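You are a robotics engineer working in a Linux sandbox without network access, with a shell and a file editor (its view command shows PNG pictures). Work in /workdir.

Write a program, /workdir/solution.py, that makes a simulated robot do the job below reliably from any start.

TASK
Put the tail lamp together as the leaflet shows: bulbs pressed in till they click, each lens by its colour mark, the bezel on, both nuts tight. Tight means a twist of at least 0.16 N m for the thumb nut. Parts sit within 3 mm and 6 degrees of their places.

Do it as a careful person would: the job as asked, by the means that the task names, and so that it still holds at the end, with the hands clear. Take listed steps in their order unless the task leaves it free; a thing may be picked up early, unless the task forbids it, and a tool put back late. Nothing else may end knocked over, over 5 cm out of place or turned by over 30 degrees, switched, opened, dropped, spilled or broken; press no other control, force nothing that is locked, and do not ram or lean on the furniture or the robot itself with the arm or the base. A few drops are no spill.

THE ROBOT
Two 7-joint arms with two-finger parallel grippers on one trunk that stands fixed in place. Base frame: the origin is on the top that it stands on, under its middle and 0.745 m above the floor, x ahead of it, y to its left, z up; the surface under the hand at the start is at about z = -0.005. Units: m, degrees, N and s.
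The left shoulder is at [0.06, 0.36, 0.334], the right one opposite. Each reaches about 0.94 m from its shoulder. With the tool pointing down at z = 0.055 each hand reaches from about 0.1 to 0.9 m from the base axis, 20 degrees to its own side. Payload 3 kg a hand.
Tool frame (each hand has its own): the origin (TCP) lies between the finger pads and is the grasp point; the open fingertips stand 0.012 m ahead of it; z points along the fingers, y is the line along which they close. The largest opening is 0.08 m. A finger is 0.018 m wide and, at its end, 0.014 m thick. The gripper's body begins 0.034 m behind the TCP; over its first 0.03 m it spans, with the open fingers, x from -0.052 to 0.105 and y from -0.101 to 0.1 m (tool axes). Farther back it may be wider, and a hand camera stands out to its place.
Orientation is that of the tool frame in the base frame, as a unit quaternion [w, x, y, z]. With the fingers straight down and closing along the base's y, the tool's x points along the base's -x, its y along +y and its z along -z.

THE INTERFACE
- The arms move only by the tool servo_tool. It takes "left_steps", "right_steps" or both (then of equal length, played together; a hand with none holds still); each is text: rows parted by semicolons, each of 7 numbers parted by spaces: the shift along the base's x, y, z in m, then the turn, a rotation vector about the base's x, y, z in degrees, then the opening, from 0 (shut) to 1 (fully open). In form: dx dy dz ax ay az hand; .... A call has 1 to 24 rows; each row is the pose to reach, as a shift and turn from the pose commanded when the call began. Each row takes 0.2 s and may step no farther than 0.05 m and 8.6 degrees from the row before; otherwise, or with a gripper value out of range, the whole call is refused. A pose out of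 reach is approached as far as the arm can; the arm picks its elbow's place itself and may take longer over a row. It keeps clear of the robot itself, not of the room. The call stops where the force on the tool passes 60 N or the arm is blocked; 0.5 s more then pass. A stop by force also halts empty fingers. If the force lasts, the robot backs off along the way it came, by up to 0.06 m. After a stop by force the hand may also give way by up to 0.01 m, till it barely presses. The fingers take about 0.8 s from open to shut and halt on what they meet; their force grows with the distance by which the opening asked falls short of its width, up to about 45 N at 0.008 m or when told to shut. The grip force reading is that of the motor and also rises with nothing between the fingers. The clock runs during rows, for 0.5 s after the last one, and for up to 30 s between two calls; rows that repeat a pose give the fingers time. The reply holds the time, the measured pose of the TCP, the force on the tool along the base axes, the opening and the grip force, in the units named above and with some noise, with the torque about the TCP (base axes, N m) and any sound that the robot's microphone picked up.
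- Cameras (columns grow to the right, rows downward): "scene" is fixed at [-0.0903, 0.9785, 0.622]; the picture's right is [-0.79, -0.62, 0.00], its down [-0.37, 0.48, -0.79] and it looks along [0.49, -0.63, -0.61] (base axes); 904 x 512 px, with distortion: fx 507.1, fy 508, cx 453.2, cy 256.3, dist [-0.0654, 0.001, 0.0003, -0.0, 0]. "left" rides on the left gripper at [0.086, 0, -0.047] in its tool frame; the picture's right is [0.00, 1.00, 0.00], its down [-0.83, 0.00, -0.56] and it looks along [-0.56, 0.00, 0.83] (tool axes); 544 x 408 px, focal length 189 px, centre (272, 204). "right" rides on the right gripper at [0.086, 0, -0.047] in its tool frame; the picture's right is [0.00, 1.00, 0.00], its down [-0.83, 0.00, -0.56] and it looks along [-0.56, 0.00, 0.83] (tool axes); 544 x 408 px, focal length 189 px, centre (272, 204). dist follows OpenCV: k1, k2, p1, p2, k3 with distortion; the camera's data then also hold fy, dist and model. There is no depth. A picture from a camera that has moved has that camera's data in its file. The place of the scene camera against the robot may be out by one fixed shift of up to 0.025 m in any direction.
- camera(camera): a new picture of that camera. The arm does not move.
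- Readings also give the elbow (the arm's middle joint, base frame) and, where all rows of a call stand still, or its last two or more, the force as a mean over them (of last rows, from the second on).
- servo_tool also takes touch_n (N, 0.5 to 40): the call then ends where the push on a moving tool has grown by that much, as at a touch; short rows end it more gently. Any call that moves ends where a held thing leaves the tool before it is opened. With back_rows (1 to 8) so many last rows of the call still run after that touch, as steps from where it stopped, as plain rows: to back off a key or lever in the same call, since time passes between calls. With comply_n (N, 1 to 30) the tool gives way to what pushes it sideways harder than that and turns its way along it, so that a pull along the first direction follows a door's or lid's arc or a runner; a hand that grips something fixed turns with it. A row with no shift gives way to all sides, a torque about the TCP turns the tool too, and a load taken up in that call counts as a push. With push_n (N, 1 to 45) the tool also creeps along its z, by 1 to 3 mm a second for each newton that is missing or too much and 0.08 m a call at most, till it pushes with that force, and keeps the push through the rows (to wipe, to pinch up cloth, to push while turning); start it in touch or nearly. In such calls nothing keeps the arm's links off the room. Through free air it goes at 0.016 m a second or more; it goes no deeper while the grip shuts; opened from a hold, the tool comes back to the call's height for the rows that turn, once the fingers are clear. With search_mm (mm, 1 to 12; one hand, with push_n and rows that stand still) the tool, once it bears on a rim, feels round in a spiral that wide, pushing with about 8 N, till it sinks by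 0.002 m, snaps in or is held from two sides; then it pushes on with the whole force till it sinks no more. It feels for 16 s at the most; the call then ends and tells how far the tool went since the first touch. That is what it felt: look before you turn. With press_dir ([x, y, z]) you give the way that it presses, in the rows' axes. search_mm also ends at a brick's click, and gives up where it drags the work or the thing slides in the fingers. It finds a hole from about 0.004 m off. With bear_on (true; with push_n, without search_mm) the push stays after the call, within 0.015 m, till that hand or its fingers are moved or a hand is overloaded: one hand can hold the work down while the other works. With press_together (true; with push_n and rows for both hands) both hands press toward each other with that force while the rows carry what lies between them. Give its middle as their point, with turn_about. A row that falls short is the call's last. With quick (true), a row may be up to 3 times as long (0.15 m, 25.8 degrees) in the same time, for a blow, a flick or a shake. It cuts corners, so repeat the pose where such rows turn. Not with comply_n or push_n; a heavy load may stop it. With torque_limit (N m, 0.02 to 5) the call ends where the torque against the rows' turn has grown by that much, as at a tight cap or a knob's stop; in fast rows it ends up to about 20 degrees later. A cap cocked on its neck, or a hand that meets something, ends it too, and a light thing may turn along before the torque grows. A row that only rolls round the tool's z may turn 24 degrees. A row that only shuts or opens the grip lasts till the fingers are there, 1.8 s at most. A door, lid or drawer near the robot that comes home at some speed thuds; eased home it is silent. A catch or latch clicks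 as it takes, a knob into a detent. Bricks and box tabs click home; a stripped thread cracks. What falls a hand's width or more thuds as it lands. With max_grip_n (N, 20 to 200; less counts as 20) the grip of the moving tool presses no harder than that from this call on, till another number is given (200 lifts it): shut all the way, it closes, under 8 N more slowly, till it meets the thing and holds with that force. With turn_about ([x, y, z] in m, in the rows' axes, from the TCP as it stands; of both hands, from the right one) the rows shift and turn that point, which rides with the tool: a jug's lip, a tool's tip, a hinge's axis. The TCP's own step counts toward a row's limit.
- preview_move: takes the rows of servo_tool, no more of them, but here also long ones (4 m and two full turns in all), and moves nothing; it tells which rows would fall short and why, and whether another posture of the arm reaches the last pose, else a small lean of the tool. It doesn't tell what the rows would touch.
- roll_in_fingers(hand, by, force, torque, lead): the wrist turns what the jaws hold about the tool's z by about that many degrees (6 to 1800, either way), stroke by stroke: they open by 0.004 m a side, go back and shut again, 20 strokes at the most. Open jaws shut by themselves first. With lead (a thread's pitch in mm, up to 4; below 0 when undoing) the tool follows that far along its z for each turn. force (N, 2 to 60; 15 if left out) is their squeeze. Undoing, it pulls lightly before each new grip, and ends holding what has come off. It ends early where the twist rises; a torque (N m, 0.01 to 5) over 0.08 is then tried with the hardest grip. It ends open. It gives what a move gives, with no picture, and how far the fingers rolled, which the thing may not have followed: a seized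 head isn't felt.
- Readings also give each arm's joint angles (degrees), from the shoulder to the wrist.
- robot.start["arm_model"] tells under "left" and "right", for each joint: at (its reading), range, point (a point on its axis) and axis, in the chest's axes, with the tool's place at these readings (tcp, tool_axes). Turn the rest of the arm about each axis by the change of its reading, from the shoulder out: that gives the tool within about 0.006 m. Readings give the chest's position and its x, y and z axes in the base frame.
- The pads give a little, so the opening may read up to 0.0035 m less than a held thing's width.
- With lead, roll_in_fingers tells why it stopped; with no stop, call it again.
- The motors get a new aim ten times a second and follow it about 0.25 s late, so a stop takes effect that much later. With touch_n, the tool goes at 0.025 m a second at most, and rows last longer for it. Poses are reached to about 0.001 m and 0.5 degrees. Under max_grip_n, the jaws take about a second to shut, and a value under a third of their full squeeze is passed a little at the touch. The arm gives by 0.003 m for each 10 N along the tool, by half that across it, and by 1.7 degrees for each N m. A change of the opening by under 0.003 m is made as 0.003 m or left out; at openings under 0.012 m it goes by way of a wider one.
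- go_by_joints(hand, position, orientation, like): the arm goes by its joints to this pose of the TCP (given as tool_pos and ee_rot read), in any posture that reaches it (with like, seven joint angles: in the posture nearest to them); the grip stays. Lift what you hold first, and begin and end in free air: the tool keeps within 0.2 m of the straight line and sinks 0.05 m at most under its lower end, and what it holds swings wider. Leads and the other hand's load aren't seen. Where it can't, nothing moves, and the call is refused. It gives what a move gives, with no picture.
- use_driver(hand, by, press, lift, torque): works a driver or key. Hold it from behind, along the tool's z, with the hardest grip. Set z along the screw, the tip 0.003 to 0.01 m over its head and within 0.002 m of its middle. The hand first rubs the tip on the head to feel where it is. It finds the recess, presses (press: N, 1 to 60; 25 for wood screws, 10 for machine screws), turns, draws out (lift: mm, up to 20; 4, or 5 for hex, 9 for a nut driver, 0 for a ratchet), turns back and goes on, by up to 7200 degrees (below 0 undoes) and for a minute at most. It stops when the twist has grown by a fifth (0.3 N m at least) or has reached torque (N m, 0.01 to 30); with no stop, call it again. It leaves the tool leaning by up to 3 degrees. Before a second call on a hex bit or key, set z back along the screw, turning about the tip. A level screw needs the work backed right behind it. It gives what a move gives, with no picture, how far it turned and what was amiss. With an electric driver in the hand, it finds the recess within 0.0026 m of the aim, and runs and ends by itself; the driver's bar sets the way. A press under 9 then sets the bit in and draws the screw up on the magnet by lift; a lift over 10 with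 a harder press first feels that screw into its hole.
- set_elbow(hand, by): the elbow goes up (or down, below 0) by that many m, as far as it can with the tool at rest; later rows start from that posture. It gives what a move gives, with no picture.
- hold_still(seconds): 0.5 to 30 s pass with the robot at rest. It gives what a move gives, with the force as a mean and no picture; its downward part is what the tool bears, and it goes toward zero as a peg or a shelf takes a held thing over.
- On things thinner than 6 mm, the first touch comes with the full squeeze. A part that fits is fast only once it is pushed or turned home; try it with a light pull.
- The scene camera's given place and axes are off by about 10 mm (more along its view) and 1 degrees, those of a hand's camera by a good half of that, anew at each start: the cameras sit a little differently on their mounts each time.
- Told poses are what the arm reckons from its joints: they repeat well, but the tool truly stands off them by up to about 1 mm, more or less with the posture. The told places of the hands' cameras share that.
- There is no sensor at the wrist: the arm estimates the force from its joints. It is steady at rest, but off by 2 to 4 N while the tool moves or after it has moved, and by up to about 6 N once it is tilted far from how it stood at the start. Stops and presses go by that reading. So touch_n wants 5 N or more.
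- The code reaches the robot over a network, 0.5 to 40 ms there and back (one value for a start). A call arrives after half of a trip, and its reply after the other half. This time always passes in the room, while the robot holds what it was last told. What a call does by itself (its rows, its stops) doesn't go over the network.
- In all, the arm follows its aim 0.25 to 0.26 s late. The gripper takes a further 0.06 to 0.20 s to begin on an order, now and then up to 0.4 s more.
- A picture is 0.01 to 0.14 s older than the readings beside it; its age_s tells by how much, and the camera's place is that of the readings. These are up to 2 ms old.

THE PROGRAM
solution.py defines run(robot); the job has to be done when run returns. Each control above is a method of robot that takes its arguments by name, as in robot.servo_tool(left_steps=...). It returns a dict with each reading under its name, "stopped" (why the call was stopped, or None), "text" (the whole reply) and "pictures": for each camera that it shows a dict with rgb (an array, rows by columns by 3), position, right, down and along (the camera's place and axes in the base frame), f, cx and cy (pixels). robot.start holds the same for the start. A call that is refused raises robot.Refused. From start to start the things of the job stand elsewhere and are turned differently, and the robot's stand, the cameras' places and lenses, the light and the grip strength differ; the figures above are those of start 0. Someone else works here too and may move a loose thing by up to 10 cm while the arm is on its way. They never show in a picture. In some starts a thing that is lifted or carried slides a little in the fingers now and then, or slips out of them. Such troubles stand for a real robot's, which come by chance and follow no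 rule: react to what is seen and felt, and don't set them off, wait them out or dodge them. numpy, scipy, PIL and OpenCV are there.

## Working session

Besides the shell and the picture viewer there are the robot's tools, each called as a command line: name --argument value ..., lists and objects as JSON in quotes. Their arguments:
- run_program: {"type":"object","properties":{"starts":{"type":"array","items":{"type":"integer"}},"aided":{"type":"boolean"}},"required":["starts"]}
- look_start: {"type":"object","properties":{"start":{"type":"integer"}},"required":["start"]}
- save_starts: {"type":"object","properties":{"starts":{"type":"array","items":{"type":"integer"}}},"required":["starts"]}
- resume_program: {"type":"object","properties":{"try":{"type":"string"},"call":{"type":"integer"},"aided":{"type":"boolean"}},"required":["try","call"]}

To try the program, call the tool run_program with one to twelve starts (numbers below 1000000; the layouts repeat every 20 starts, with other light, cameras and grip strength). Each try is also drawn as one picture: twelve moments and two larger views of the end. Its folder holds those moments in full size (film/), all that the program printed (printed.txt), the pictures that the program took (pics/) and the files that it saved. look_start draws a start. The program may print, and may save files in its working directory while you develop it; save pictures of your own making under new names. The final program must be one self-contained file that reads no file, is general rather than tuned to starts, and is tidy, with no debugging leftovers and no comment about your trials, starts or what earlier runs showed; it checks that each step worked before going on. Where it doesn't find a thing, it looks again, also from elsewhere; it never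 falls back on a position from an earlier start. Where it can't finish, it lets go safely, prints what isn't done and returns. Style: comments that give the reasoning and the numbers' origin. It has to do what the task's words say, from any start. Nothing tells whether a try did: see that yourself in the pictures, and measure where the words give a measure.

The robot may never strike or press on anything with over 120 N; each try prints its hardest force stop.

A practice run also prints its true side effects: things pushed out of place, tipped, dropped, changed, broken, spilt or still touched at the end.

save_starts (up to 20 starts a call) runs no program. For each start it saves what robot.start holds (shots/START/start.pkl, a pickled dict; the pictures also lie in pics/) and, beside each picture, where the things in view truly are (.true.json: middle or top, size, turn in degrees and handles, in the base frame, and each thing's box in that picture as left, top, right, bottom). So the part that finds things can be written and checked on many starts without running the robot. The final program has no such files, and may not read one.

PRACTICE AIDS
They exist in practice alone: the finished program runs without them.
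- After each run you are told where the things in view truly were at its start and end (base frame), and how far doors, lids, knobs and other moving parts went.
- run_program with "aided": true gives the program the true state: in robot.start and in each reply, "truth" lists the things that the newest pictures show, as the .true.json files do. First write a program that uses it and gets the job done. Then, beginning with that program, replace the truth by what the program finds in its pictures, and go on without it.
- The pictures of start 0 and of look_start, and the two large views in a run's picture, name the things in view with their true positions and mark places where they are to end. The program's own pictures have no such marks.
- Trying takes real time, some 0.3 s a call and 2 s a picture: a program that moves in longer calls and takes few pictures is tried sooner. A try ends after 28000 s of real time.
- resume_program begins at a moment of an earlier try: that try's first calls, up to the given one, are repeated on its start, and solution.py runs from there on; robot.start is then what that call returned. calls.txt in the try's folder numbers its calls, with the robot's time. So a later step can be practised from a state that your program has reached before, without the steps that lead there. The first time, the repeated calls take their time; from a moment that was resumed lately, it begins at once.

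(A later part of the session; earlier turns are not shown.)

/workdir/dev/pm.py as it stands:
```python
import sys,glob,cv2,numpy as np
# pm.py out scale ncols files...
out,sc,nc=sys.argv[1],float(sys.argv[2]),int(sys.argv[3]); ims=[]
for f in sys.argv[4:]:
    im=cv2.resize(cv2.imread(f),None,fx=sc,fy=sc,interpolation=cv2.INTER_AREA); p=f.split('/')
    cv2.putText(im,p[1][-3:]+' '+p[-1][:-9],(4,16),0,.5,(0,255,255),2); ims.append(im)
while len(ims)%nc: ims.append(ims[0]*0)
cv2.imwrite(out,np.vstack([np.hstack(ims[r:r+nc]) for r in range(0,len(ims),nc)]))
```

```bash
cd /workdir && cat src/g_bench.py
```

```text
# ---------------------------------------------------------------- what is known of the table

# How many there are of each part; the large come first, so that no detail of theirs is taken for a small one.
PARTS = {**dict.fromkeys(LENSES, 1), BEZEL: 1, NUT: 2, BULB: 3}
IN_PLACE = 0.003  # the task's tolerance
CREDIBLE = 0.42   # the least share of a shape that pictures have to bear out; clutter gives up to about 0.4


@dataclass(eq=False)
class Thing:
    kind: Kind
    pose: Pose

    def carried_by(self, frame):
        return Thing(self.kind, frame * self.pose)

    @property
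    def points(self):
        return self.pose(np.vstack(self.kind.solids + [self.kind.edges[:, :3]]))

    @property
    def top(self):
        return self.points[:, 2].max()

    @property
    def tilt(self):
        return angle_between(self.pose.axis, UP)

    @property
    def is_upright(self):
        return self.tilt < 30

    @property
    def has_toppled(self):
        """For a bulb it is usual to lie on its side."""
        return self.kind is not BULB and not self.is_upright


class Bench:
    """The table's height and the things on it, as last seen."""

    def __init__(self, table):
        self.table = table
        self.leaflet = self.body = self.area = None
        self.views, self.lens_order, self.trays, self.rings, self.loose = [], [], [], [], []
        self.mounted = []  # their poses count from the body

    def update(self, views):
        """Find everything anew in views of the whole table."""
        self.leaflet = self.best_match(LEAFLET, views)
        # The leaflet shows pictures of all the parts, which must not be taken for them.
        self.views = [view.without([self.leaflet]) for view in views]
        self.trays = [self.best_match(kind, self.views) for kind in TRAYS]
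        self.find_body()
        self.area = mat_area(views, self.table) & (flat_distance(abs(MAP), COLUMN) > 0.14)  # the arms are white too
        self.loose = []
        for kind, count in PARTS.items():
            missing = count - sum(thing.kind is kind for thing in self.mounted)
            # A part has to be somewhere, so even a doubtful sighting is worth a closer look.
            self.loose += self.sightings(kind, 0.7 * CREDIBLE)[:missing] if missing else []
        self.rings = self.sightings(RING, CREDIBLE)
        self.rings += [Thing(RING, thing.pose.at_height(self.trays[0].top))  # a standing bulb hides its ring
                       for thing in self.loose if thing.kind is BULB and thing.is_upright]

    def best_match(self, kind, views):
        """The one thing of this kind that stands on the table."""
        fits = []
        for place, yaw, score in likely_places(kind, views, self.table, 3):
            pose = Pose([*place, self.table], turn(UP, yaw))
            pose, support = fit(kind, pose, best_views(views, pose.p), play(0.004, 0.0005, 0.1, 2))
            fits.append((pose, score * support))
        if not fits:
            raise Setback(f"the {kind.name} is not to be seen")
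        return Thing(kind, max(fits, key=lambda found: found[1])[0])

    def ground(self, place):
        """The height of what a thing at this place lies on."""
        on_tray = any((abs(tray.pose.local([*place[:2], 0])) < tray.kind.inside.max(0))[:2].all()
                      for tray in self.trays)
        return self.table + TRAY_FLOOR * on_tray

    def lamp(self, pose=None):
        """The body and the parts on it."""
        return [thing.carried_by(pose or self.body) for thing in (Thing(BODY, Pose()), *self.mounted)]

    def obstacles(self, but=None):
        """Points on all things but the one to be grasped."""
        lamp = [] if but and but.kind is BODY else self.lamp()
        things = [self.leaflet, *self.trays, *self.rings, *self.loose, *lamp]
        return np.vstack([thing.points for thing in things if thing is not but])

    def fit_body(self, pose, views, widely=True):
        """Fit it closely both where it is expected and where a wide search leads, which a parallel edge can mislead."""
        views = [view.without(self.lamp(pose)[1:]) for view in best_views(views, pose.p) or views]
        slack = play(0.003, 0.0001, 0.02, 1.5)
        starts = [pose, fit(BODY, pose, views, slack)[0]] if widely else [pose]
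        return max((fit(BODY, start, views, slack / 5) for start in starts), key=lambda found: found[1])

    def mark_colours(self, pose):
        """For each colour mark, how much it is like each lens. From behind, the body's ridge hides the marks."""
        marks = []
        for mark in pose(MARKS):
            colours = [sample(view.rgb, view.project(mark + circle(0.002, 0))).mean(0)
                       for view in best_views(self.views, mark, 6)
                       if pose.local(view.camera.p)[1] < 0.5 * view.camera.p[2]]
            marks.append(np.median(colours, 0) if colours else np.zeros(3))
        return np.transpose([kind.likeness(np.array(marks)) for kind in LENSES])

    def find_body(self):
        """Its shape is the same from both ends; the colour marks, along one side, tell which is which."""
        fits = [self.fit_body(Pose([*place, self.table], turn(UP, yaw)), self.views)
                for place, yaw, _ in likely_places(BODY, self.views, self.table, 3)]
        pose, support = max(fits, key=lambda found: found[1], default=(None, 0))
        if support < CREDIBLE:
            raise Setback("the lamp body is not to be seen")
        ways = pose, pose * Pose(R=turn(UP, 180))
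        if self.body:
            self.body = max(ways, key=lambda way: way.R[:, 0] @ self.body.R[:, 0])
            return
        readings = [(np.trace(colours[:, order]), way, [LENSES[i] for i in order])
                    for way, colours in zip(ways, map(self.mark_colours, ways))
                    for order in itertools.permutations(range(3))]
        print('marks', np.round([r[0] for r in readings], 2), 'support', round(support, 2))  # dbg
        _, self.body, self.lens_order = max(readings, key=lambda reading: reading[0])

    def follow_body(self, view, widely=True):
        pose, support = self.fit_body(self.body, [view], widely)
        print('  body', round(support, 2), (self.body.twist_to(pose) * [1e3, 1e3, 1e3, 1, 1, 1]).round(1))  # dbg
        if support < CREDIBLE:
            raise Setback("the lamp body is not where it was")
        self.body = pose

    def find_swing(self, view, pivot):
        """The body's pose in a view, if it may have swung clockwise round the pivot by up to 12 degrees."""
        swung = (Pose(pivot, turn(UP, -by)) * self.body.shifted(-pivot) for by in range(13))
        pose, support = max((self.fit_body(pose, [view], widely=False) for pose in swung), key=lambda found: found[1])
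        print('  swung', round(support, 2), round(self.body.twist_to(pose)[5], 1))  # dbg
        truth(Thing(BODY, pose))  # dbg
        truth(Thing(NUT, Pose(pivot)))  # dbg
        return pose if support > CREDIBLE else self.body

    def sightings(self, kind, least):
        """Things of this kind in the views, the surest first, apart from where something else is known to be."""
        taken = np.vstack([self.body(np.r_[np.outer(SOCKETS + STUDS, X), MARKS - 0.006 * X, MARKS + 0.006 * X])]
                          + [thing.pose(thing.kind.inside) for thing in self.loose + self.lamp()[1:]])
        # On its head, only the flange of the white lens is white.
        guises = [kind, replace(kind, inside=kind.sole * [1, 1, -1])] if kind is LENSES[0] else [kind]
        count = 14 if kind.width < 0.03 else 7  # small parts have more look-alikes
        found = [pose_at(kind, place, yaw, self.views, self.ground(place)) for guise in guises
                 for place, yaw, _ in likely_places(guise, self.views, self.table, count, self.area)
                 if flat_distance(taken, place).min() > 0.01]
        found.sort(key=lambda sighting: -sighting[1])
        print('  sight', kind.name, [(round(float(s), 2), p.p.round(4).tolist(), round(angle_between(p.axis, UP))) for p, s in found if s > 0.25])  # dbg
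        return [Thing(kind, pose) for pose, score in found if score > least]

    def reconsider(self, thing, view):
        """From afar it is hard to tell which way a part has toppled; a view from above it settles that."""
        thing.pose, _ = pose_at(thing.kind, thing.pose.p[:2], 0, [view, *self.views], self.ground(thing.pose.p))

    def follow(self, thing, view):
        """Place a loose thing anew. Only of the bezel does one view tell height and tilt; of others they are kept."""
        slack = play(0.003, 0.002, 1.5, 1) if thing.kind is BEZEL else play(0.004, 0.0002, 0.2, 2)
        pose, support = fit(thing.kind.outline, thing.pose, [view], slack)
        print('  follow', round(support, 2), (thing.pose.twist_to(pose)[:3] * 1e3).round(1))  # dbg
        if support < CREDIBLE:
            raise Setback(f"the {thing.kind.name} is not where it was")
        thing.pose = with_base_found(pose, [view], 12) if thing.kind is BULB and not thing.is_upright else pose

    def near_seat(self, seat, views):
        """The part that the views show on its seat or within a few mm of it, if any."""
        part = seat.carried_by(self.body)
        taller = [thing for thing in self.lamp()[1:] if thing.top > part.top - 0.001]
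        views = [view.without(taller) for view in best_views(views, part.pose.p)]
        # With its height kept, a part that sits too high shows in a single view as shifted.
        pose, score = fit(part.kind.outline, part.pose, views, play(0.002, 0.003 if len(views) > 1 else 0.0003, 1, 1))
        score *= stands_out(part.kind, pose, views)
        print('  filled', round(score, 2), round(stands_out(part.kind, pose, views), 2), ((self.body.local(pose.p) - seat.pose.p) * 1e3).round(1), round(angle_between(pose.axis, UP), 1))  # dbg
        truth(part)  # dbg
        return Thing(part.kind, pose) if score > CREDIBLE else None

    def sits_on(self, part, seat, high=IN_PLACE):
        """Whether a part was seen, and within the task's 3 mm and 6 degrees of its place."""
        if not part:
            return False
        off = self.body.local(part.pose.p) - seat.pose.p
        return np.hypot(*off[:2]) < IN_PLACE and off[2] < high and part.tilt < 6

    def open_spots(self, column):
        """Free places on or between the trays in easy reach from this column, the best first.

        The open fingers round a lens take 4 cm from its middle; over 6 cm gain nothing.
        """
        spots = MAP[::5, ::5].reshape(-1, 2)
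        spots = spots[Delaunay(np.vstack([tray.points[:, :2] for tray in self.trays])).find_simplex(spots) >= 0]
        spots = np.c_[spots, np.full(len(spots), self.table)]
        spots = spots[(self.leaflet.pose.local(spots)[:, 0] < -HAND_RADIUS)
                      & (flat_distance(spots, column) > FOLD_RADIUS + 0.025)  # where the wrist unfolds for certain
                      & (flat_distance(spots, POST) > 2 * HAND_RADIUS)]
        points = self.obstacles()
        tall = points[points[:, 2] > self.table + 0.04]  # these reach up to the palm, which needs 6 cm more
        room = np.minimum(*(cKDTree(group[:, :2]).query(spots[:, :2])[0] - more
                            for group, more in ((points, 0), (tall, 0.06))))
        print('  spot', room.max())  # dbg
        ranking = np.argsort(0.02 * flat_distance(spots, column) - np.minimum(room, 0.06))
        return spots[ranking[:max(np.sum(room > 0.04), 30)]]

    def roomy_place(self):
        """The nearest pose of the body at which the hand clears the column and the leaflet at all seats."""
        others = np.vstack([thing.points for thing in (self.leaflet, *self.trays, *self.loose)])
        # Shifts of up to 12 cm and turns of up to 75 degrees, the least first; a degree moves its ends by some 2 mm.
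        twists = np.mgrid[-12:13, -12:13, 0:1, 0:1, 0:1, -15:16].reshape(6, -1).T * [0.01, 0.01, 0, 0, 0, 5]
        for twist in twists[np.argsort(np.linalg.norm(twists * [1, 1, 0, 0, 0, 0.0016], axis=1))]:
            seats = self.body.moved(twist)(np.outer(SOCKETS + STUDS, X))
            # The column is 0.11 in radius; at the palm's height the leaflet has leant back by 0.03 at least.
            room = min(flat_distance(seats, COLUMN).min() - 0.11, 0.03 - self.leaflet.pose.local(seats)[:, 0].max())
            if room < HAND_RADIUS + 0.005 * twist.any():
                continue
            way = [self.body.moved(share * twist) for share in (0.3, 0.6, 1) if twist.any()]
            if not any((abs(pose.local(others)) < [0.133, 0.053, 0.05]).all(1).any() for pose in way):  # 5 mm all round
                return self.body.moved(twist)
        raise Setback("there is no room to work on the lamp body")
```

```bash
cd /workdir && cat src/f_arm.py
```

```text
# ---------------------------------------------------------------- the arms

FULL_GAP = 0.08
COLUMN = np.array([0.06, 0.36, 0])  # the foot of the left arm
POST = np.zeros(3)                  # the trunk's, between the arms
# From the arm model: nearer to its column than this, an arm that points down runs out
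# of elbow and has to fold its wrist over. That in turn limits how high it can hover.
FOLD_RADIUS = 0.32
HOVER_BY_RADIUS = [0.16, 0.19, 0.22, FOLD_RADIUS], [0.07, 0.09, 0.105, 0.115]


class Arm:
    """One arm with its gripper and camera. Both arms share the newest readings."""

    def __init__(self, robot, side, readings):
        self.robot, self.side, self.readings = robot, side, readings
        self.sign = 1 if side == "left" else -1
        self.column = COLUMN * [1, self.sign, 1]
        # Rows count from the commanded pose, so that one is tracked beside the measured one.
        self.aim, self.opening = self.pose, FULL_GAP
        self.correction, self.cast = Pose(), 1
        self.sounds = ""

    def read(self, name):
        return np.array(self.readings[f"{self.side}_{name}"])

    @property
    def pose(self):
        return Pose(self.read("tool_pos"), Rotation.from_quat(np.roll(self.read("ee_rot"), -1)).as_matrix())

    @property
    def gap(self):
        return float(self.read("finger_gap"))

    @property
    def fold(self):
        """The way (-1, 0 or 1) the wrist is folded: the forearm rolled over and the wrist bent backward."""
        roll, bend = self.read("joint angles")[4:6]
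        return int(np.sign(roll)) if abs(roll) > 90 and bend < 20 else 0

    @property
    def is_holding(self):
        return self.opening == 0 and self.gap > 0.004

    def order(self, control, **arguments):
        """Call one of the robot's controls, and keep its readings and what was heard."""
        try:
            reply = getattr(self.robot, control)(**arguments)
        except self.robot.Refused as refusal:
            raise Setback(f"{control} was refused: {refusal}") from None
        self.readings.update(reply)
        self.sounds += str(reply.get("heard") or "")
        return reply

    def look(self):
        self.order("hold_still", seconds=0.5)  # the arm settles, and the picture is older than the readings
        picture = self.robot.camera(camera=self.side)["pictures"][self.side]
        return View(picture, self.pose, self.gap, self.correction, self.cast)

    def follow(self, path, **options):
        """Go through these poses, one a row and 24 rows a call; tell whether nothing stopped it."""
        for start in range(0, len(path), 24):
            leg = path[start:start + 24]
            rows = [" ".join(f"{v:.5f}" for v in (*self.aim.twist_to(pose), self.opening / FULL_GAP)) for pose in leg]
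            reply = self.order("servo_tool", **{f"{self.side}_steps": ";".join(rows)}, **options)
            if reply["stopped"] or "out of reach" in reply["text"] or "push_n" in options:
                self.aim = self.pose
                return False
            self.aim = leg[-1]
        return True

    def slide(self, goal, step=0.03, spin=8, **options):
        """Go straight toward goal, by at most step and spin a row."""
        twist = self.aim.twist_to(goal)
        count = np.ceil(max(1, np.linalg.norm(twist[:3]) / step, np.linalg.norm(twist[3:]) / spin))
        return self.follow([self.aim.moved(twist * row / count) for row in np.arange(1, count + 1)], **options)

    def reach(self, goal, **options):
        """Like slide, where nothing may be in the way."""
        if not self.slide(goal, **options):
            raise Setback(f"the {self.side} hand was held up on its way")

    def grip(self, opening, force=30):
        self.opening = min(opening, FULL_GAP)
        self.slide(self.aim, max_grip_n=force)

    def take_over(self, other, width):
        """Close on what the other hand holds, which lets go only once this one feels the right width."""
        opening = self.opening
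        self.grip(0, 28)
        if abs(self.gap - width) > 0.004:
            self.grip(opening)
            raise Setback(f"the {self.side} hand missed what the other holds")
        other.grip(other.gap + 0.012)

    def lower(self, z, force=6):
        """Go straight down toward the height z; tell whether the hand or its load touched something.

        The force reads up to 4 N off in motion, so 6 N is about the lightest touch that can be trusted.
        """
        goal = self.aim.at_height(z)
        if self.slide(goal, step=0.003, touch_n=force):
            return False
        if not self.readings["stopped"]:
            raise Setback(f"the {self.side} hand cannot reach down there")
        self.aim = goal.at_height(self.pose.p[2])
        return True

    def wiggle_past(self, z):
        """Creep down past the height z, darting about within 1.4 mm, so that a close-fitting part finds its way in."""
        self.lower(z + 0.002, 12)
        middle, heights = self.aim, np.arange(z + 0.002, z - 0.004, -0.00009)
        # The golden angle spreads the places evenly over the disc; some 20 of them pass in 2 mm of descent.
        path = [middle.at_height(height).shifted(turn(UP, 137.5 * row) @ X * 0.0014 * np.sqrt(0.755 * row % 1))
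                .turned(0.4 * np.sin(1.1 * row)) for row, height in enumerate(heights)]
        self.follow(path + [middle.at_height(heights[-1])], touch_n=20)  # rubbing inside the fit takes about 10 N

    def bearings(self, pose):
        """Distance and heading of a pose from the column, and the tool's yaw against that heading."""
        azimuth = heading(pose.p - self.column)
        return flat_distance(pose.p, self.column), azimuth, wrap(heading(pose.R[:, 1]) - 90 - azimuth)

    def wrist_turn(self, pose, fold):
        """About how far the last joint is from the middle of its range (-45, give or take 164)."""
        return wrap(self.sign * self.bearings(pose)[2] - 160 * fold + 45)

    def fold_for(self, pose):
        """The way (-1, 0 or 1) to fold the wrist for a pose that points down; the present one if it will do."""
        leeway = 0.008 * (flat_distance(pose.p, self.aim.p) < 0.02)  # a small correction is no reason to change
        if self.bearings(pose)[0] > FOLD_RADIUS + (0.02 + leeway if self.fold else -0.005 - leeway):
            return 0
        return min((1, -1), key=lambda fold: abs(self.wrist_turn(pose, fold)) * (fold != self.fold or
                                                                               abs(self.wrist_turn(pose, fold)) > 120))

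    def strain(self, pose):
        return abs(self.wrist_turn(pose, self.fold_for(pose)))

    def can_reach(self, pose):
        """Whether a pose that points down is in reach."""
        radius, _, yaw = self.bearings(pose)
        # These limits come from the arm model. Near the column the camera has to be on the far side.
        least_yaw = np.interp(radius, [0.14, 0.16, 0.19, 0.21, 0.215], [181, 160, 140, 100, 0])
        return radius < 0.78 and abs(yaw) >= least_yaw and self.strain(pose) < 156 - 15 * abs(self.fold_for(pose))

    def posture_for(self, pose, fold):
        """Joint angles that are right at the gates, and elsewhere good enough to pick among the solutions."""
        azimuth, last = self.bearings(pose)[1], self.wrist_turn(pose, fold) - 45
        middle = [9, 53 * fold, 150, 162 * fold, -26] if fold else [-9, 0, 168, 0, 21]
        return [-self.sign * azimuth - 48 * fold, *middle, last]

    def pose_in(self, posture):
        """Where the arm model has the tool at these joint angles."""
        model = self.robot.start["arm_model"][self.side]
        pose = Pose(model["tcp"], np.transpose(model["tool_axes"]))
        for point, axis, angle in reversed(list(zip(model["point"], model["axis"], posture - model["at"]))):
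            pose = Pose(point, turn(axis, angle)) * Pose(point).inverse() * pose
        return pose.shifted(self.robot.start["chest position"])

    def swing(self, goal, posture=None):
        """Go by the joints."""
        posture = self.posture_for(goal, self.fold) if posture is None else posture
        orientation = np.roll(Rotation.from_matrix(goal.R).as_quat(), 1)
        reply = self.order("go_by_joints", hand=self.side, position=goal.p.tolist(),
                           orientation=orientation.tolist(), like=[float(angle) for angle in posture])
        self.aim = self.pose if reply["stopped"] else goal
        if reply["stopped"]:
            raise Setback(f"the {self.side} arm was stopped on its way")

    def hover(self, pose):
        """The pose, raised if need be so that the hand and its load clear all parts."""
        return pose.at_height(max(pose.p[2], np.interp(self.bearings(pose)[0], *HOVER_BY_RADIUS)))

    def gate(self, azimuth, yaw, fold):
        """A pose on a ring round the column, where the hand is free to turn any way."""
        place = [0.265, 0, 0.12] if fold else [0.335, 0, 0.125]
        return pointing_down(self.column + turn(UP, azimuth) @ place, azimuth + yaw)

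    def rise(self):
        """Go straight up to the height for hovering."""
        goal = self.hover(self.aim)
        if goal.p[2] > self.aim.p[2] + 0.002:
            self.slide(goal, step=0.02)
        # A push leaves the commanded pose deeper than the tool stood; in free air the two agree again.
        if np.linalg.norm(self.pose.p - self.aim.p) > 0.0015:
            self.aim = self.pose
            self.slide(goal)

    def withdraw(self):
        """Rise, and unless the hand is high over everything, go to the nearest gate."""
        self.rise()
        if self.aim.p[2] < 0.15:
            self.slide(self.gate(*self.bearings(self.aim)[1:], self.fold))

    def refold(self, fold):
        """Change the wrist's fold, by way of none."""
        self.withdraw()
        if fold != self.fold:
            inward = -52 * self.sign  # the hand swings out; here it is far from the leaflet and the table's edges
            self.swing(self.gate(inward, self.bearings(self.aim)[2], self.fold))
            for stage in (0, fold) if fold and self.fold else (fold,):
                goal = self.posture_for(self.gate(inward, self.sign * (160 * stage - 45), stage), stage)
                # The hand tips by 20 degrees on the way, which with a load is allowed only bit by bit.
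                for posture in np.linspace(self.read("joint angles"), goal, 8)[1:]:
                    self.swing(self.pose_in(posture), posture)

    def travel(self, goal):
        """Hover over a pose that points down. Long ways go by the joints, since long rows let the elbow wander."""
        twist, fold = self.aim.twist_to(goal), self.fold_for(goal)
        wrist_turns = self.wrist_turn(self.aim, fold) - self.wrist_turn(goal, fold)
        if np.linalg.norm(twist[:2]) > 0.12 or fold != self.fold or abs(wrist_turns) > 60:
            self.refold(fold)
            self.swing(self.gate(*self.bearings(goal)[1:], fold))
        self.rise()
        self.reach(self.hover(goal))

    def let_go(self):
        self.grip(self.gap + 0.01)
        self.rise()

    def set_down(self, pose):
        """Lower what the hand holds toward a pose until it touches, and leave it there."""
        self.travel(pose)
        self.unload(pose.p[2])

    def unload(self, z):
        if self.is_holding:
            self.lower(z)
            self.let_go()

    def park(self):
        """Go out to the arm's own side, higher than the leaflet."""
        goal = pointing_down(self.column + turn(UP, 40 * self.sign) @ [0.4, 0, 0.32], 40 * self.sign)
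        if np.linalg.norm(goal.p - self.aim.p) > 0.01:
            self.refold(0)
            self.swing(goal)
```

```bash
cd /workdir && sed -n 136,316p runs/081_start344/calls.txt | cut -c1-170
```

```text
136 210.7 s go_by_joints
137 213.2 s servo_tool
138 214.4 s go_by_joints
139 215.9 s servo_tool
140 216.9 s hold_still
141 216.9 s camera
142 218.7 s servo_tool
143 219.7 s hold_still
144 219.7 s camera
145 220.5 s servo_tool
146 222.5 s servo_tool
147 223.6 s servo_tool
148 240.7 s servo_tool
149 242.1 s servo_tool
150 243.4 s servo_tool
151 244.1 s servo_tool
152 244.8 s servo_tool
153 247.1 s servo_tool
154 252.0 s servo_tool
155 253.1 s servo_tool
156 254.2 s servo_tool
157 255.3 s servo_tool
158 256.5 s servo_tool
159 257.6 s servo_tool
160 258.7 s servo_tool
161 259.8 s servo_tool
162 260.9 s servo_tool
163 262.0 s servo_tool
164 263.5 s hold_still
165 264.9 s servo_tool
166 265.6 s servo_tool
167 269.1 s go_by_joints
168 270.1 s hold_still
169 270.1 s camera
170 272.0 s go_by_joints
171 273.0 s hold_still
172 273.0 s camera
173 274.8 s go_by_joints
174 275.8 s hold_still
175 275.8 s camera
176 277.5 s go_by_joints
177 278.5 s hold_still
178 278.5 s camera
179 280.1 s go_by_joints
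180 281.1 s hold_still
181 281.1 s camera
182 282.8 s go_by_joints
183 283.8 s hold_still
184 283.8 s camera
185 287.0 s go_by_joints
186 288.0 s hold_still
187 288.0 s camera
188 300.8 s servo_tool
189 302.1 s go_by_joints
190 303.4 s go_by_joints
191 304.7 s go_by_joints
192 305.9 s go_by_joints
193 307.2 s go_by_joints
194 308.6 s go_by_joints
195 309.9 s go_by_joints
196 311.1 s go_by_joints
197 314.6 s go_by_joints
198 315.3 s servo_tool
199 316.3 s hold_still
200 316.3 s camera
201 317.1 s servo_tool
202 317.9 s servo_tool
203 323.2 s servo_tool
204 324.2 s hold_still
205 324.2 s camera
206 324.9 s servo_tool
207 327.4 s servo_tool
208 329.1 s servo_tool
209 330.6 s servo_tool
210 331.4 s servo_tool
211 334.9 s go_by_joints
212 336.1 s go_by_joints
213 337.4 s go_by_joints
214 338.6 s go_by_joints
215 339.9 s go_by_joints
216 341.2 s go_by_joints
217 342.4 s go_by_joints
218 343.7 s go_by_joints
219 345.0 s go_by_joints
220 345.9 s servo_tool
221 349.2 s go_by_joints
222 350.2 s hold_still
223 350.2 s camera
224 351.0 s servo_tool
225 353.9 s servo_tool
226 355.6 s servo_tool
227 356.5 s servo_tool
228 359.0 s servo_tool
229 360.5 s servo_tool
230 361.4 s servo_tool
231 363.2 s servo_tool
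232 366.5 s go_by_joints
233 369.0 s servo_tool
234 370.3 s go_by_joints
235 371.8 s servo_tool
236 372.8 s hold_still
237 372.8 s camera
238 374.6 s servo_tool
239 375.6 s hold_still
240 375.6 s camera
241 376.4 s servo_tool
242 378.5 s servo_tool
243 379.4 s servo_tool
244 380.7 s servo_tool
245 381.4 s servo_tool
246 383.5 s servo_tool
247 388.1 s servo_tool
248 389.3 s servo_tool
249 390.4 s servo_tool
250 391.1 s servo_tool
251 392.1 s hold_still
252 392.1 s camera
253 393.1 s servo_tool
254 394.0 s servo_tool
255 395.0 s hold_still
256 395.0 s camera
257 395.8 s servo_tool
258 396.5 s servo_tool
259 401.2 s servo_tool
260 402.2 s hold_still
261 402.2 s camera
262 402.9 s servo_tool
263 405.5 s servo_tool
264 407.2 s servo_tool
265 408.7 s servo_tool
266 409.6 s servo_tool
267 410.6 s hold_still
268 410.6 s camera
269 412.4 s servo_tool
270 413.4 s hold_still
271 413.4 s camera
272 414.2 s servo_tool
273 416.7 s servo_tool
274 417.6 s servo_tool
275 419.1 s servo_tool
276 420.0 s servo_tool
277 422.1 s servo_tool
278 426.8 s servo_tool
279 428.3 s hold_still
280 429.6 s servo_tool
281 430.4 s servo_tool
282 434.8 s go_by_joints
283 435.8 s hold_still
284 435.8 s camera
285 438.2 s go_by_joints
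286 439.3 s hold_still
287 439.3 s camera
288 441.0 s go_by_joints
289 442.0 s hold_still
290 442.0 s camera
291 443.7 s go_by_joints
292 444.7 s hold_still
293 444.7 s camera
294 446.3 s go_by_joints
295 447.3 s hold_still
296 447.4 s camera
297 449.0 s go_by_joints
298 450.0 s hold_still
299 450.0 s camera
300 453.9 s go_by_joints
301 455.0 s hold_still
302 455.0 s camera
303 468.1 s servo_tool
304 473.1 s go_by_joints
305 473.8 s servo_tool
306 474.8 s hold_still
307 474.8 s camera
308 475.6 s servo_tool
309 476.4 s servo_tool
310 481.2 s servo_tool
311 482.2 s hold_still
312 482.2 s camera
313 482.9 s servo_tool
314 485.5 s servo_tool
315 487.0 s hold_still
316 488.5 s servo_tool
```

```bash
cd /workdir && R=runs/081_start344/pics; python dev/pm.py dev/m.png 0.9 3 $R/168_left.png $R/171_left.png $R/209_left.png $R/233_left.png $R/239_left.png $R/277_left.png $R/289_left.png $R/299_left.png $R/306_left.png $R/309_left.png $R/348_left.png $R/353_left.png
```

```text
(no output)
```

View /workdir/dev/m.png

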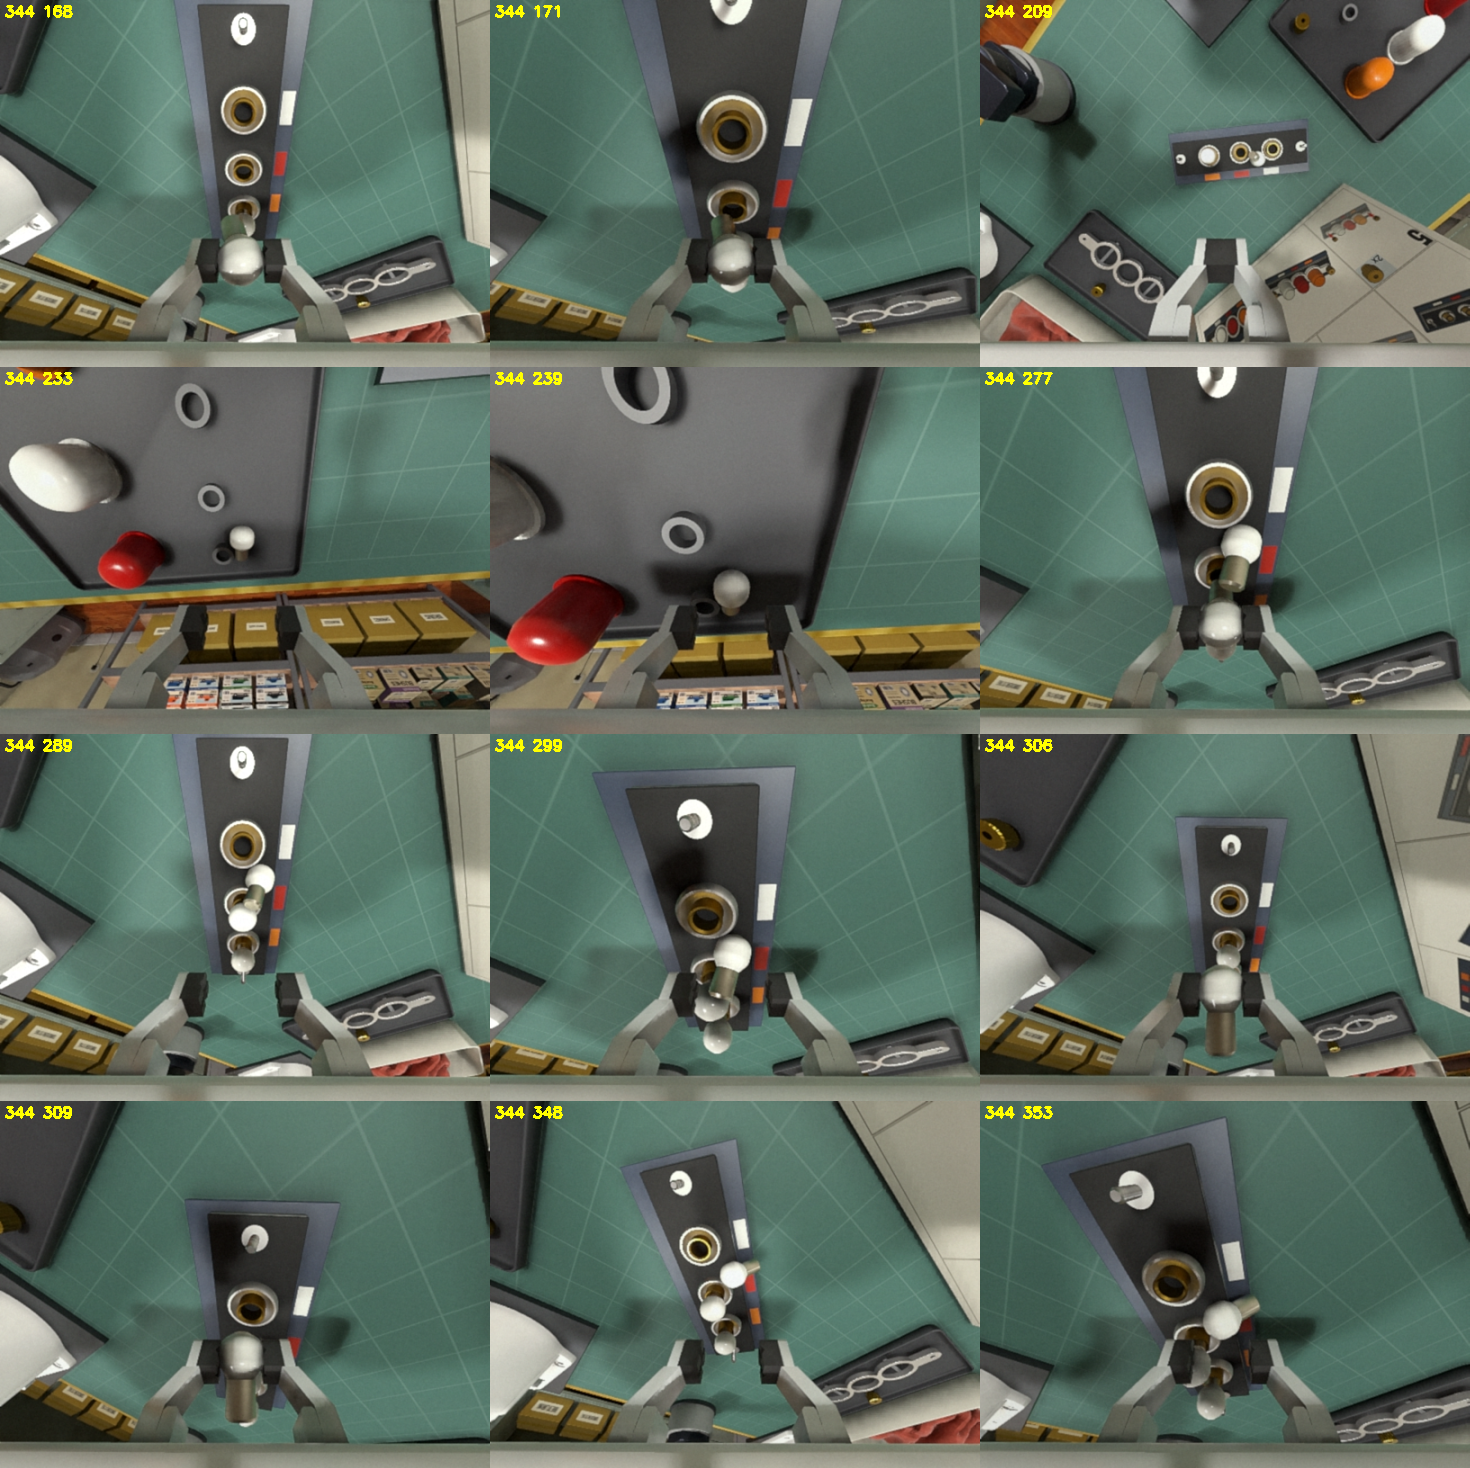

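```bash
cd /workdir && cat src/e_find.py
```

```text
# ---------------------------------------------------------------- finding things

CELL = 0.002
# The part of the table that the left hand can work on, as a map.
MAP = np.dstack(np.mgrid[0:0.72:CELL, -0.42:0.9:CELL])


def from_above(view, z, cells=MAP):
    """The view as a map of whatever lies at height z, and how steeply it sees each cell."""
    uv = view.project(np.dstack([cells, np.full(cells.shape[:2], z)]))
    steepness = np.cos(np.arctan2(flat_distance(cells, view.camera.p), view.camera.p[2] - z))
    return sample(view.rgb, uv), np.float32(steepness * view.shows(uv))


def mat_area(views, table):
    """The map's cells that lie over the cutting mat, less a margin: the table's rim has the nuts' colour."""
    green = sum((2.0 * is_mat(rgb) - 1) * steepness ** 10
                for rgb, steepness in (from_above(view, table) for view in views))
    patches, _ = ndimage.label(ndimage.binary_opening(green > 0, iterations=3))
    cells = np.argwhere((patches > 0) & (np.bincount(patches.ravel())[patches] > (0.1 / CELL) ** 2))
    area = cv2.fillConvexPoly(np.zeros(green.shape, np.uint8), cv2.convexHull(np.int32(cells[:, ::-1])), 1)
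    return ndimage.binary_erosion(area, iterations=5)


def likely_places(kind, views, table, count, area=True):
    """Where, and turned how, the map looks most like the kind does from above."""
    maps, steepness = zip(*(from_above(view, table + kind.rests[0][1] + kind.inside[0, 2] + 0.002) for view in views))
    weights = np.array(steepness) ** 10 + 1e-9  # the steepest view all but decides: it smears tall things least
    likeness = cv2.GaussianBlur(np.float32(np.average(kind.likeness(np.array(maps)), 0, weights)), (0, 0), 1)
    half = int(np.linalg.norm(kind.outside, axis=1).max() / CELL) + 2
    scores, yaws = np.zeros((2, *likeness.shape), np.float32)
    for yaw in kind.yaws:
        stencil = np.zeros((2 * half + 1, 2 * half + 1), np.float32)
        for points, sign in ((kind.inside, 1), (kind.outside, -1)):
            np.add.at(stencil, tuple(np.int32((turn(UP, yaw) @ points.T)[:2] / CELL + half + 0.5)), sign / len(points))
        score = cv2.filter2D(likeness, -1, stencil) * (np.max(steepness, 0) > 0.6)
        scores, yaws = np.maximum(score, scores), np.where(score > scores, yaw, yaws)
    peaks = np.nonzero((scores == ndimage.maximum_filter(scores, 15)) & (scores > 0.12) & area)
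    return [(MAP[peaks][i], yaws[peaks][i], scores[peaks][i]) for i in np.argsort(-scores[peaks])[:count]]


def best_views(views, point, count=3):
    """The nearest views that show the point."""
    showing = [view for view in views if view.shows(view.project(point))]
    return sorted(showing, key=lambda view: np.linalg.norm(view.camera.p - point))[:count]


def play(across, up, tilt, yaw):
    """By how much a pose may be off, in the form of a twist."""
    return np.array([across, across, up, tilt, tilt, yaw])


def with_base_found(bulb, views, within):
    """Turn a lying bulb so that its base covers the bright, yellowish streak beside the ball.

    The base mirrors the tray at its outline, so edges tell little about it.
    """
    poses = [bulb.turned(yaw) for yaw in sorted(range(-within, within, 3), key=abs)]
    points = np.array([[(0, y, -z) for z in (16, 19, 22, 25)] for y in (-11, 11, -5, -2.5, 0, 2.5, 5)]) / 1000
    streak = 0
    for view in views:
        uv = view.project(np.array([pose(points) for pose in poses]))
        logs = np.log(sample(view.rgb, uv) + 15)
        tone = 4 * logs[..., 0] - 3 * logs[..., 2]
        rays = unit(np.array([pose(points[4]) for pose in poses]) - view.camera.p)
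        past_ball = np.linalg.norm(np.cross(rays, bulb.p - view.camera.p), axis=-1) > 0.0135
        streak = streak + (tone[:, 2:].mean(1) - tone[:, :2].mean(1)) * past_ball * view.shows(uv[:, 4])
    return poses[np.argmax(streak.mean(1) + streak.min(1))]


def stands_out(kind, pose, views):
    """The share of its surroundings that a thing at this pose beats in its own colour."""
    shares = []
    for view in views:
        rim = outlines(kind, pose, view)[:, :3]
        inside = kind.sole if pose.axis[2] < -0.9 else kind.inside
        outside = rim + 0.005 * unit(rim) if kind.is_round else kind.outside
        pixels = (view.project(pose(points)) for points in (inside, outside))
        within, beside = (kind.likeness(sample(view.rgb, uv))[view.shows(uv)] for uv in pixels)
        if len(within) and len(beside):
            shares.append(np.mean(np.percentile(within, 30) > beside + 0.15))
    return np.mean(sorted(shares)[-2:]) if shares else 0.0


def pose_at(kind, place, yaw, views, ground):
    """The way of lying at this place that the views bear out best, and how well (0 to 1)."""
    trials = []
    for rank, (tilt, height) in enumerate(kind.rests):
        point = np.r_[place, ground + height]
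        near = best_views(views, point)
        for way in range(0, 360, 45) if tilt % 180 and kind is not BULB else [yaw]:
            pose = Pose(point, turn(UP, way) @ turn(Y, tilt))
            if kind in LENSES:  # the map smears a tall thing out along the line of sight
                pose, _ = fit(kind, pose, near, play(0.01, 0.0005, 0.1, 10), reach=14)
            if kind is BEZEL:  # it may lie across other things, so the ground says little of its height
                pose, _ = fit(kind, pose, near, play(0.005, 0.008, 6, 2), reach=14)
                point = pose.p
            pose, support = fit(kind.outline, pose, near, play(0.004, 0.003, 0.3, 20 if kind.is_round else 2))
            # A shape that fits only off the ground, by more than the 1.5 mm that sight errs, is the wrong one.
            share, afloat = stands_out(kind, pose, near), max(abs(pose.p[2] - point[2]) - 0.0015, 0)
            merit = support * min(share, 0.75) - 0.01 * rank - 40 * afloat
            trials.append((merit, support * share - 12 * afloat, pose, point, near))
    _, score, pose, point, near = max(trials, key=lambda trial: trial[0])
    if abs(pose.p[2] - point[2]) < 0.003:  # the ground tells its height better than distant views do
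        pose = fit(kind.outline, pose.at_height(point[2]), near, play(0.002, 0.0001, 0.1, 1))[0]
    if kind is BULB and near and pose.axis[2] < 0.9:
        pose = with_base_found(pose, near, 180)
    # A glimpse between the masks proves little: together the views have to show the whole thing.
    in_sight = sum(view.shows(view.project(pose(kind.outside))).mean() for view in near)
    # Among the many ways that a toppled part can lie, one fits any blob somewhat.
    return pose, score * min(in_sight, 1) ** 2 - 0.08 * (kind is not BULB and pose.axis[2] < 0.9)
```

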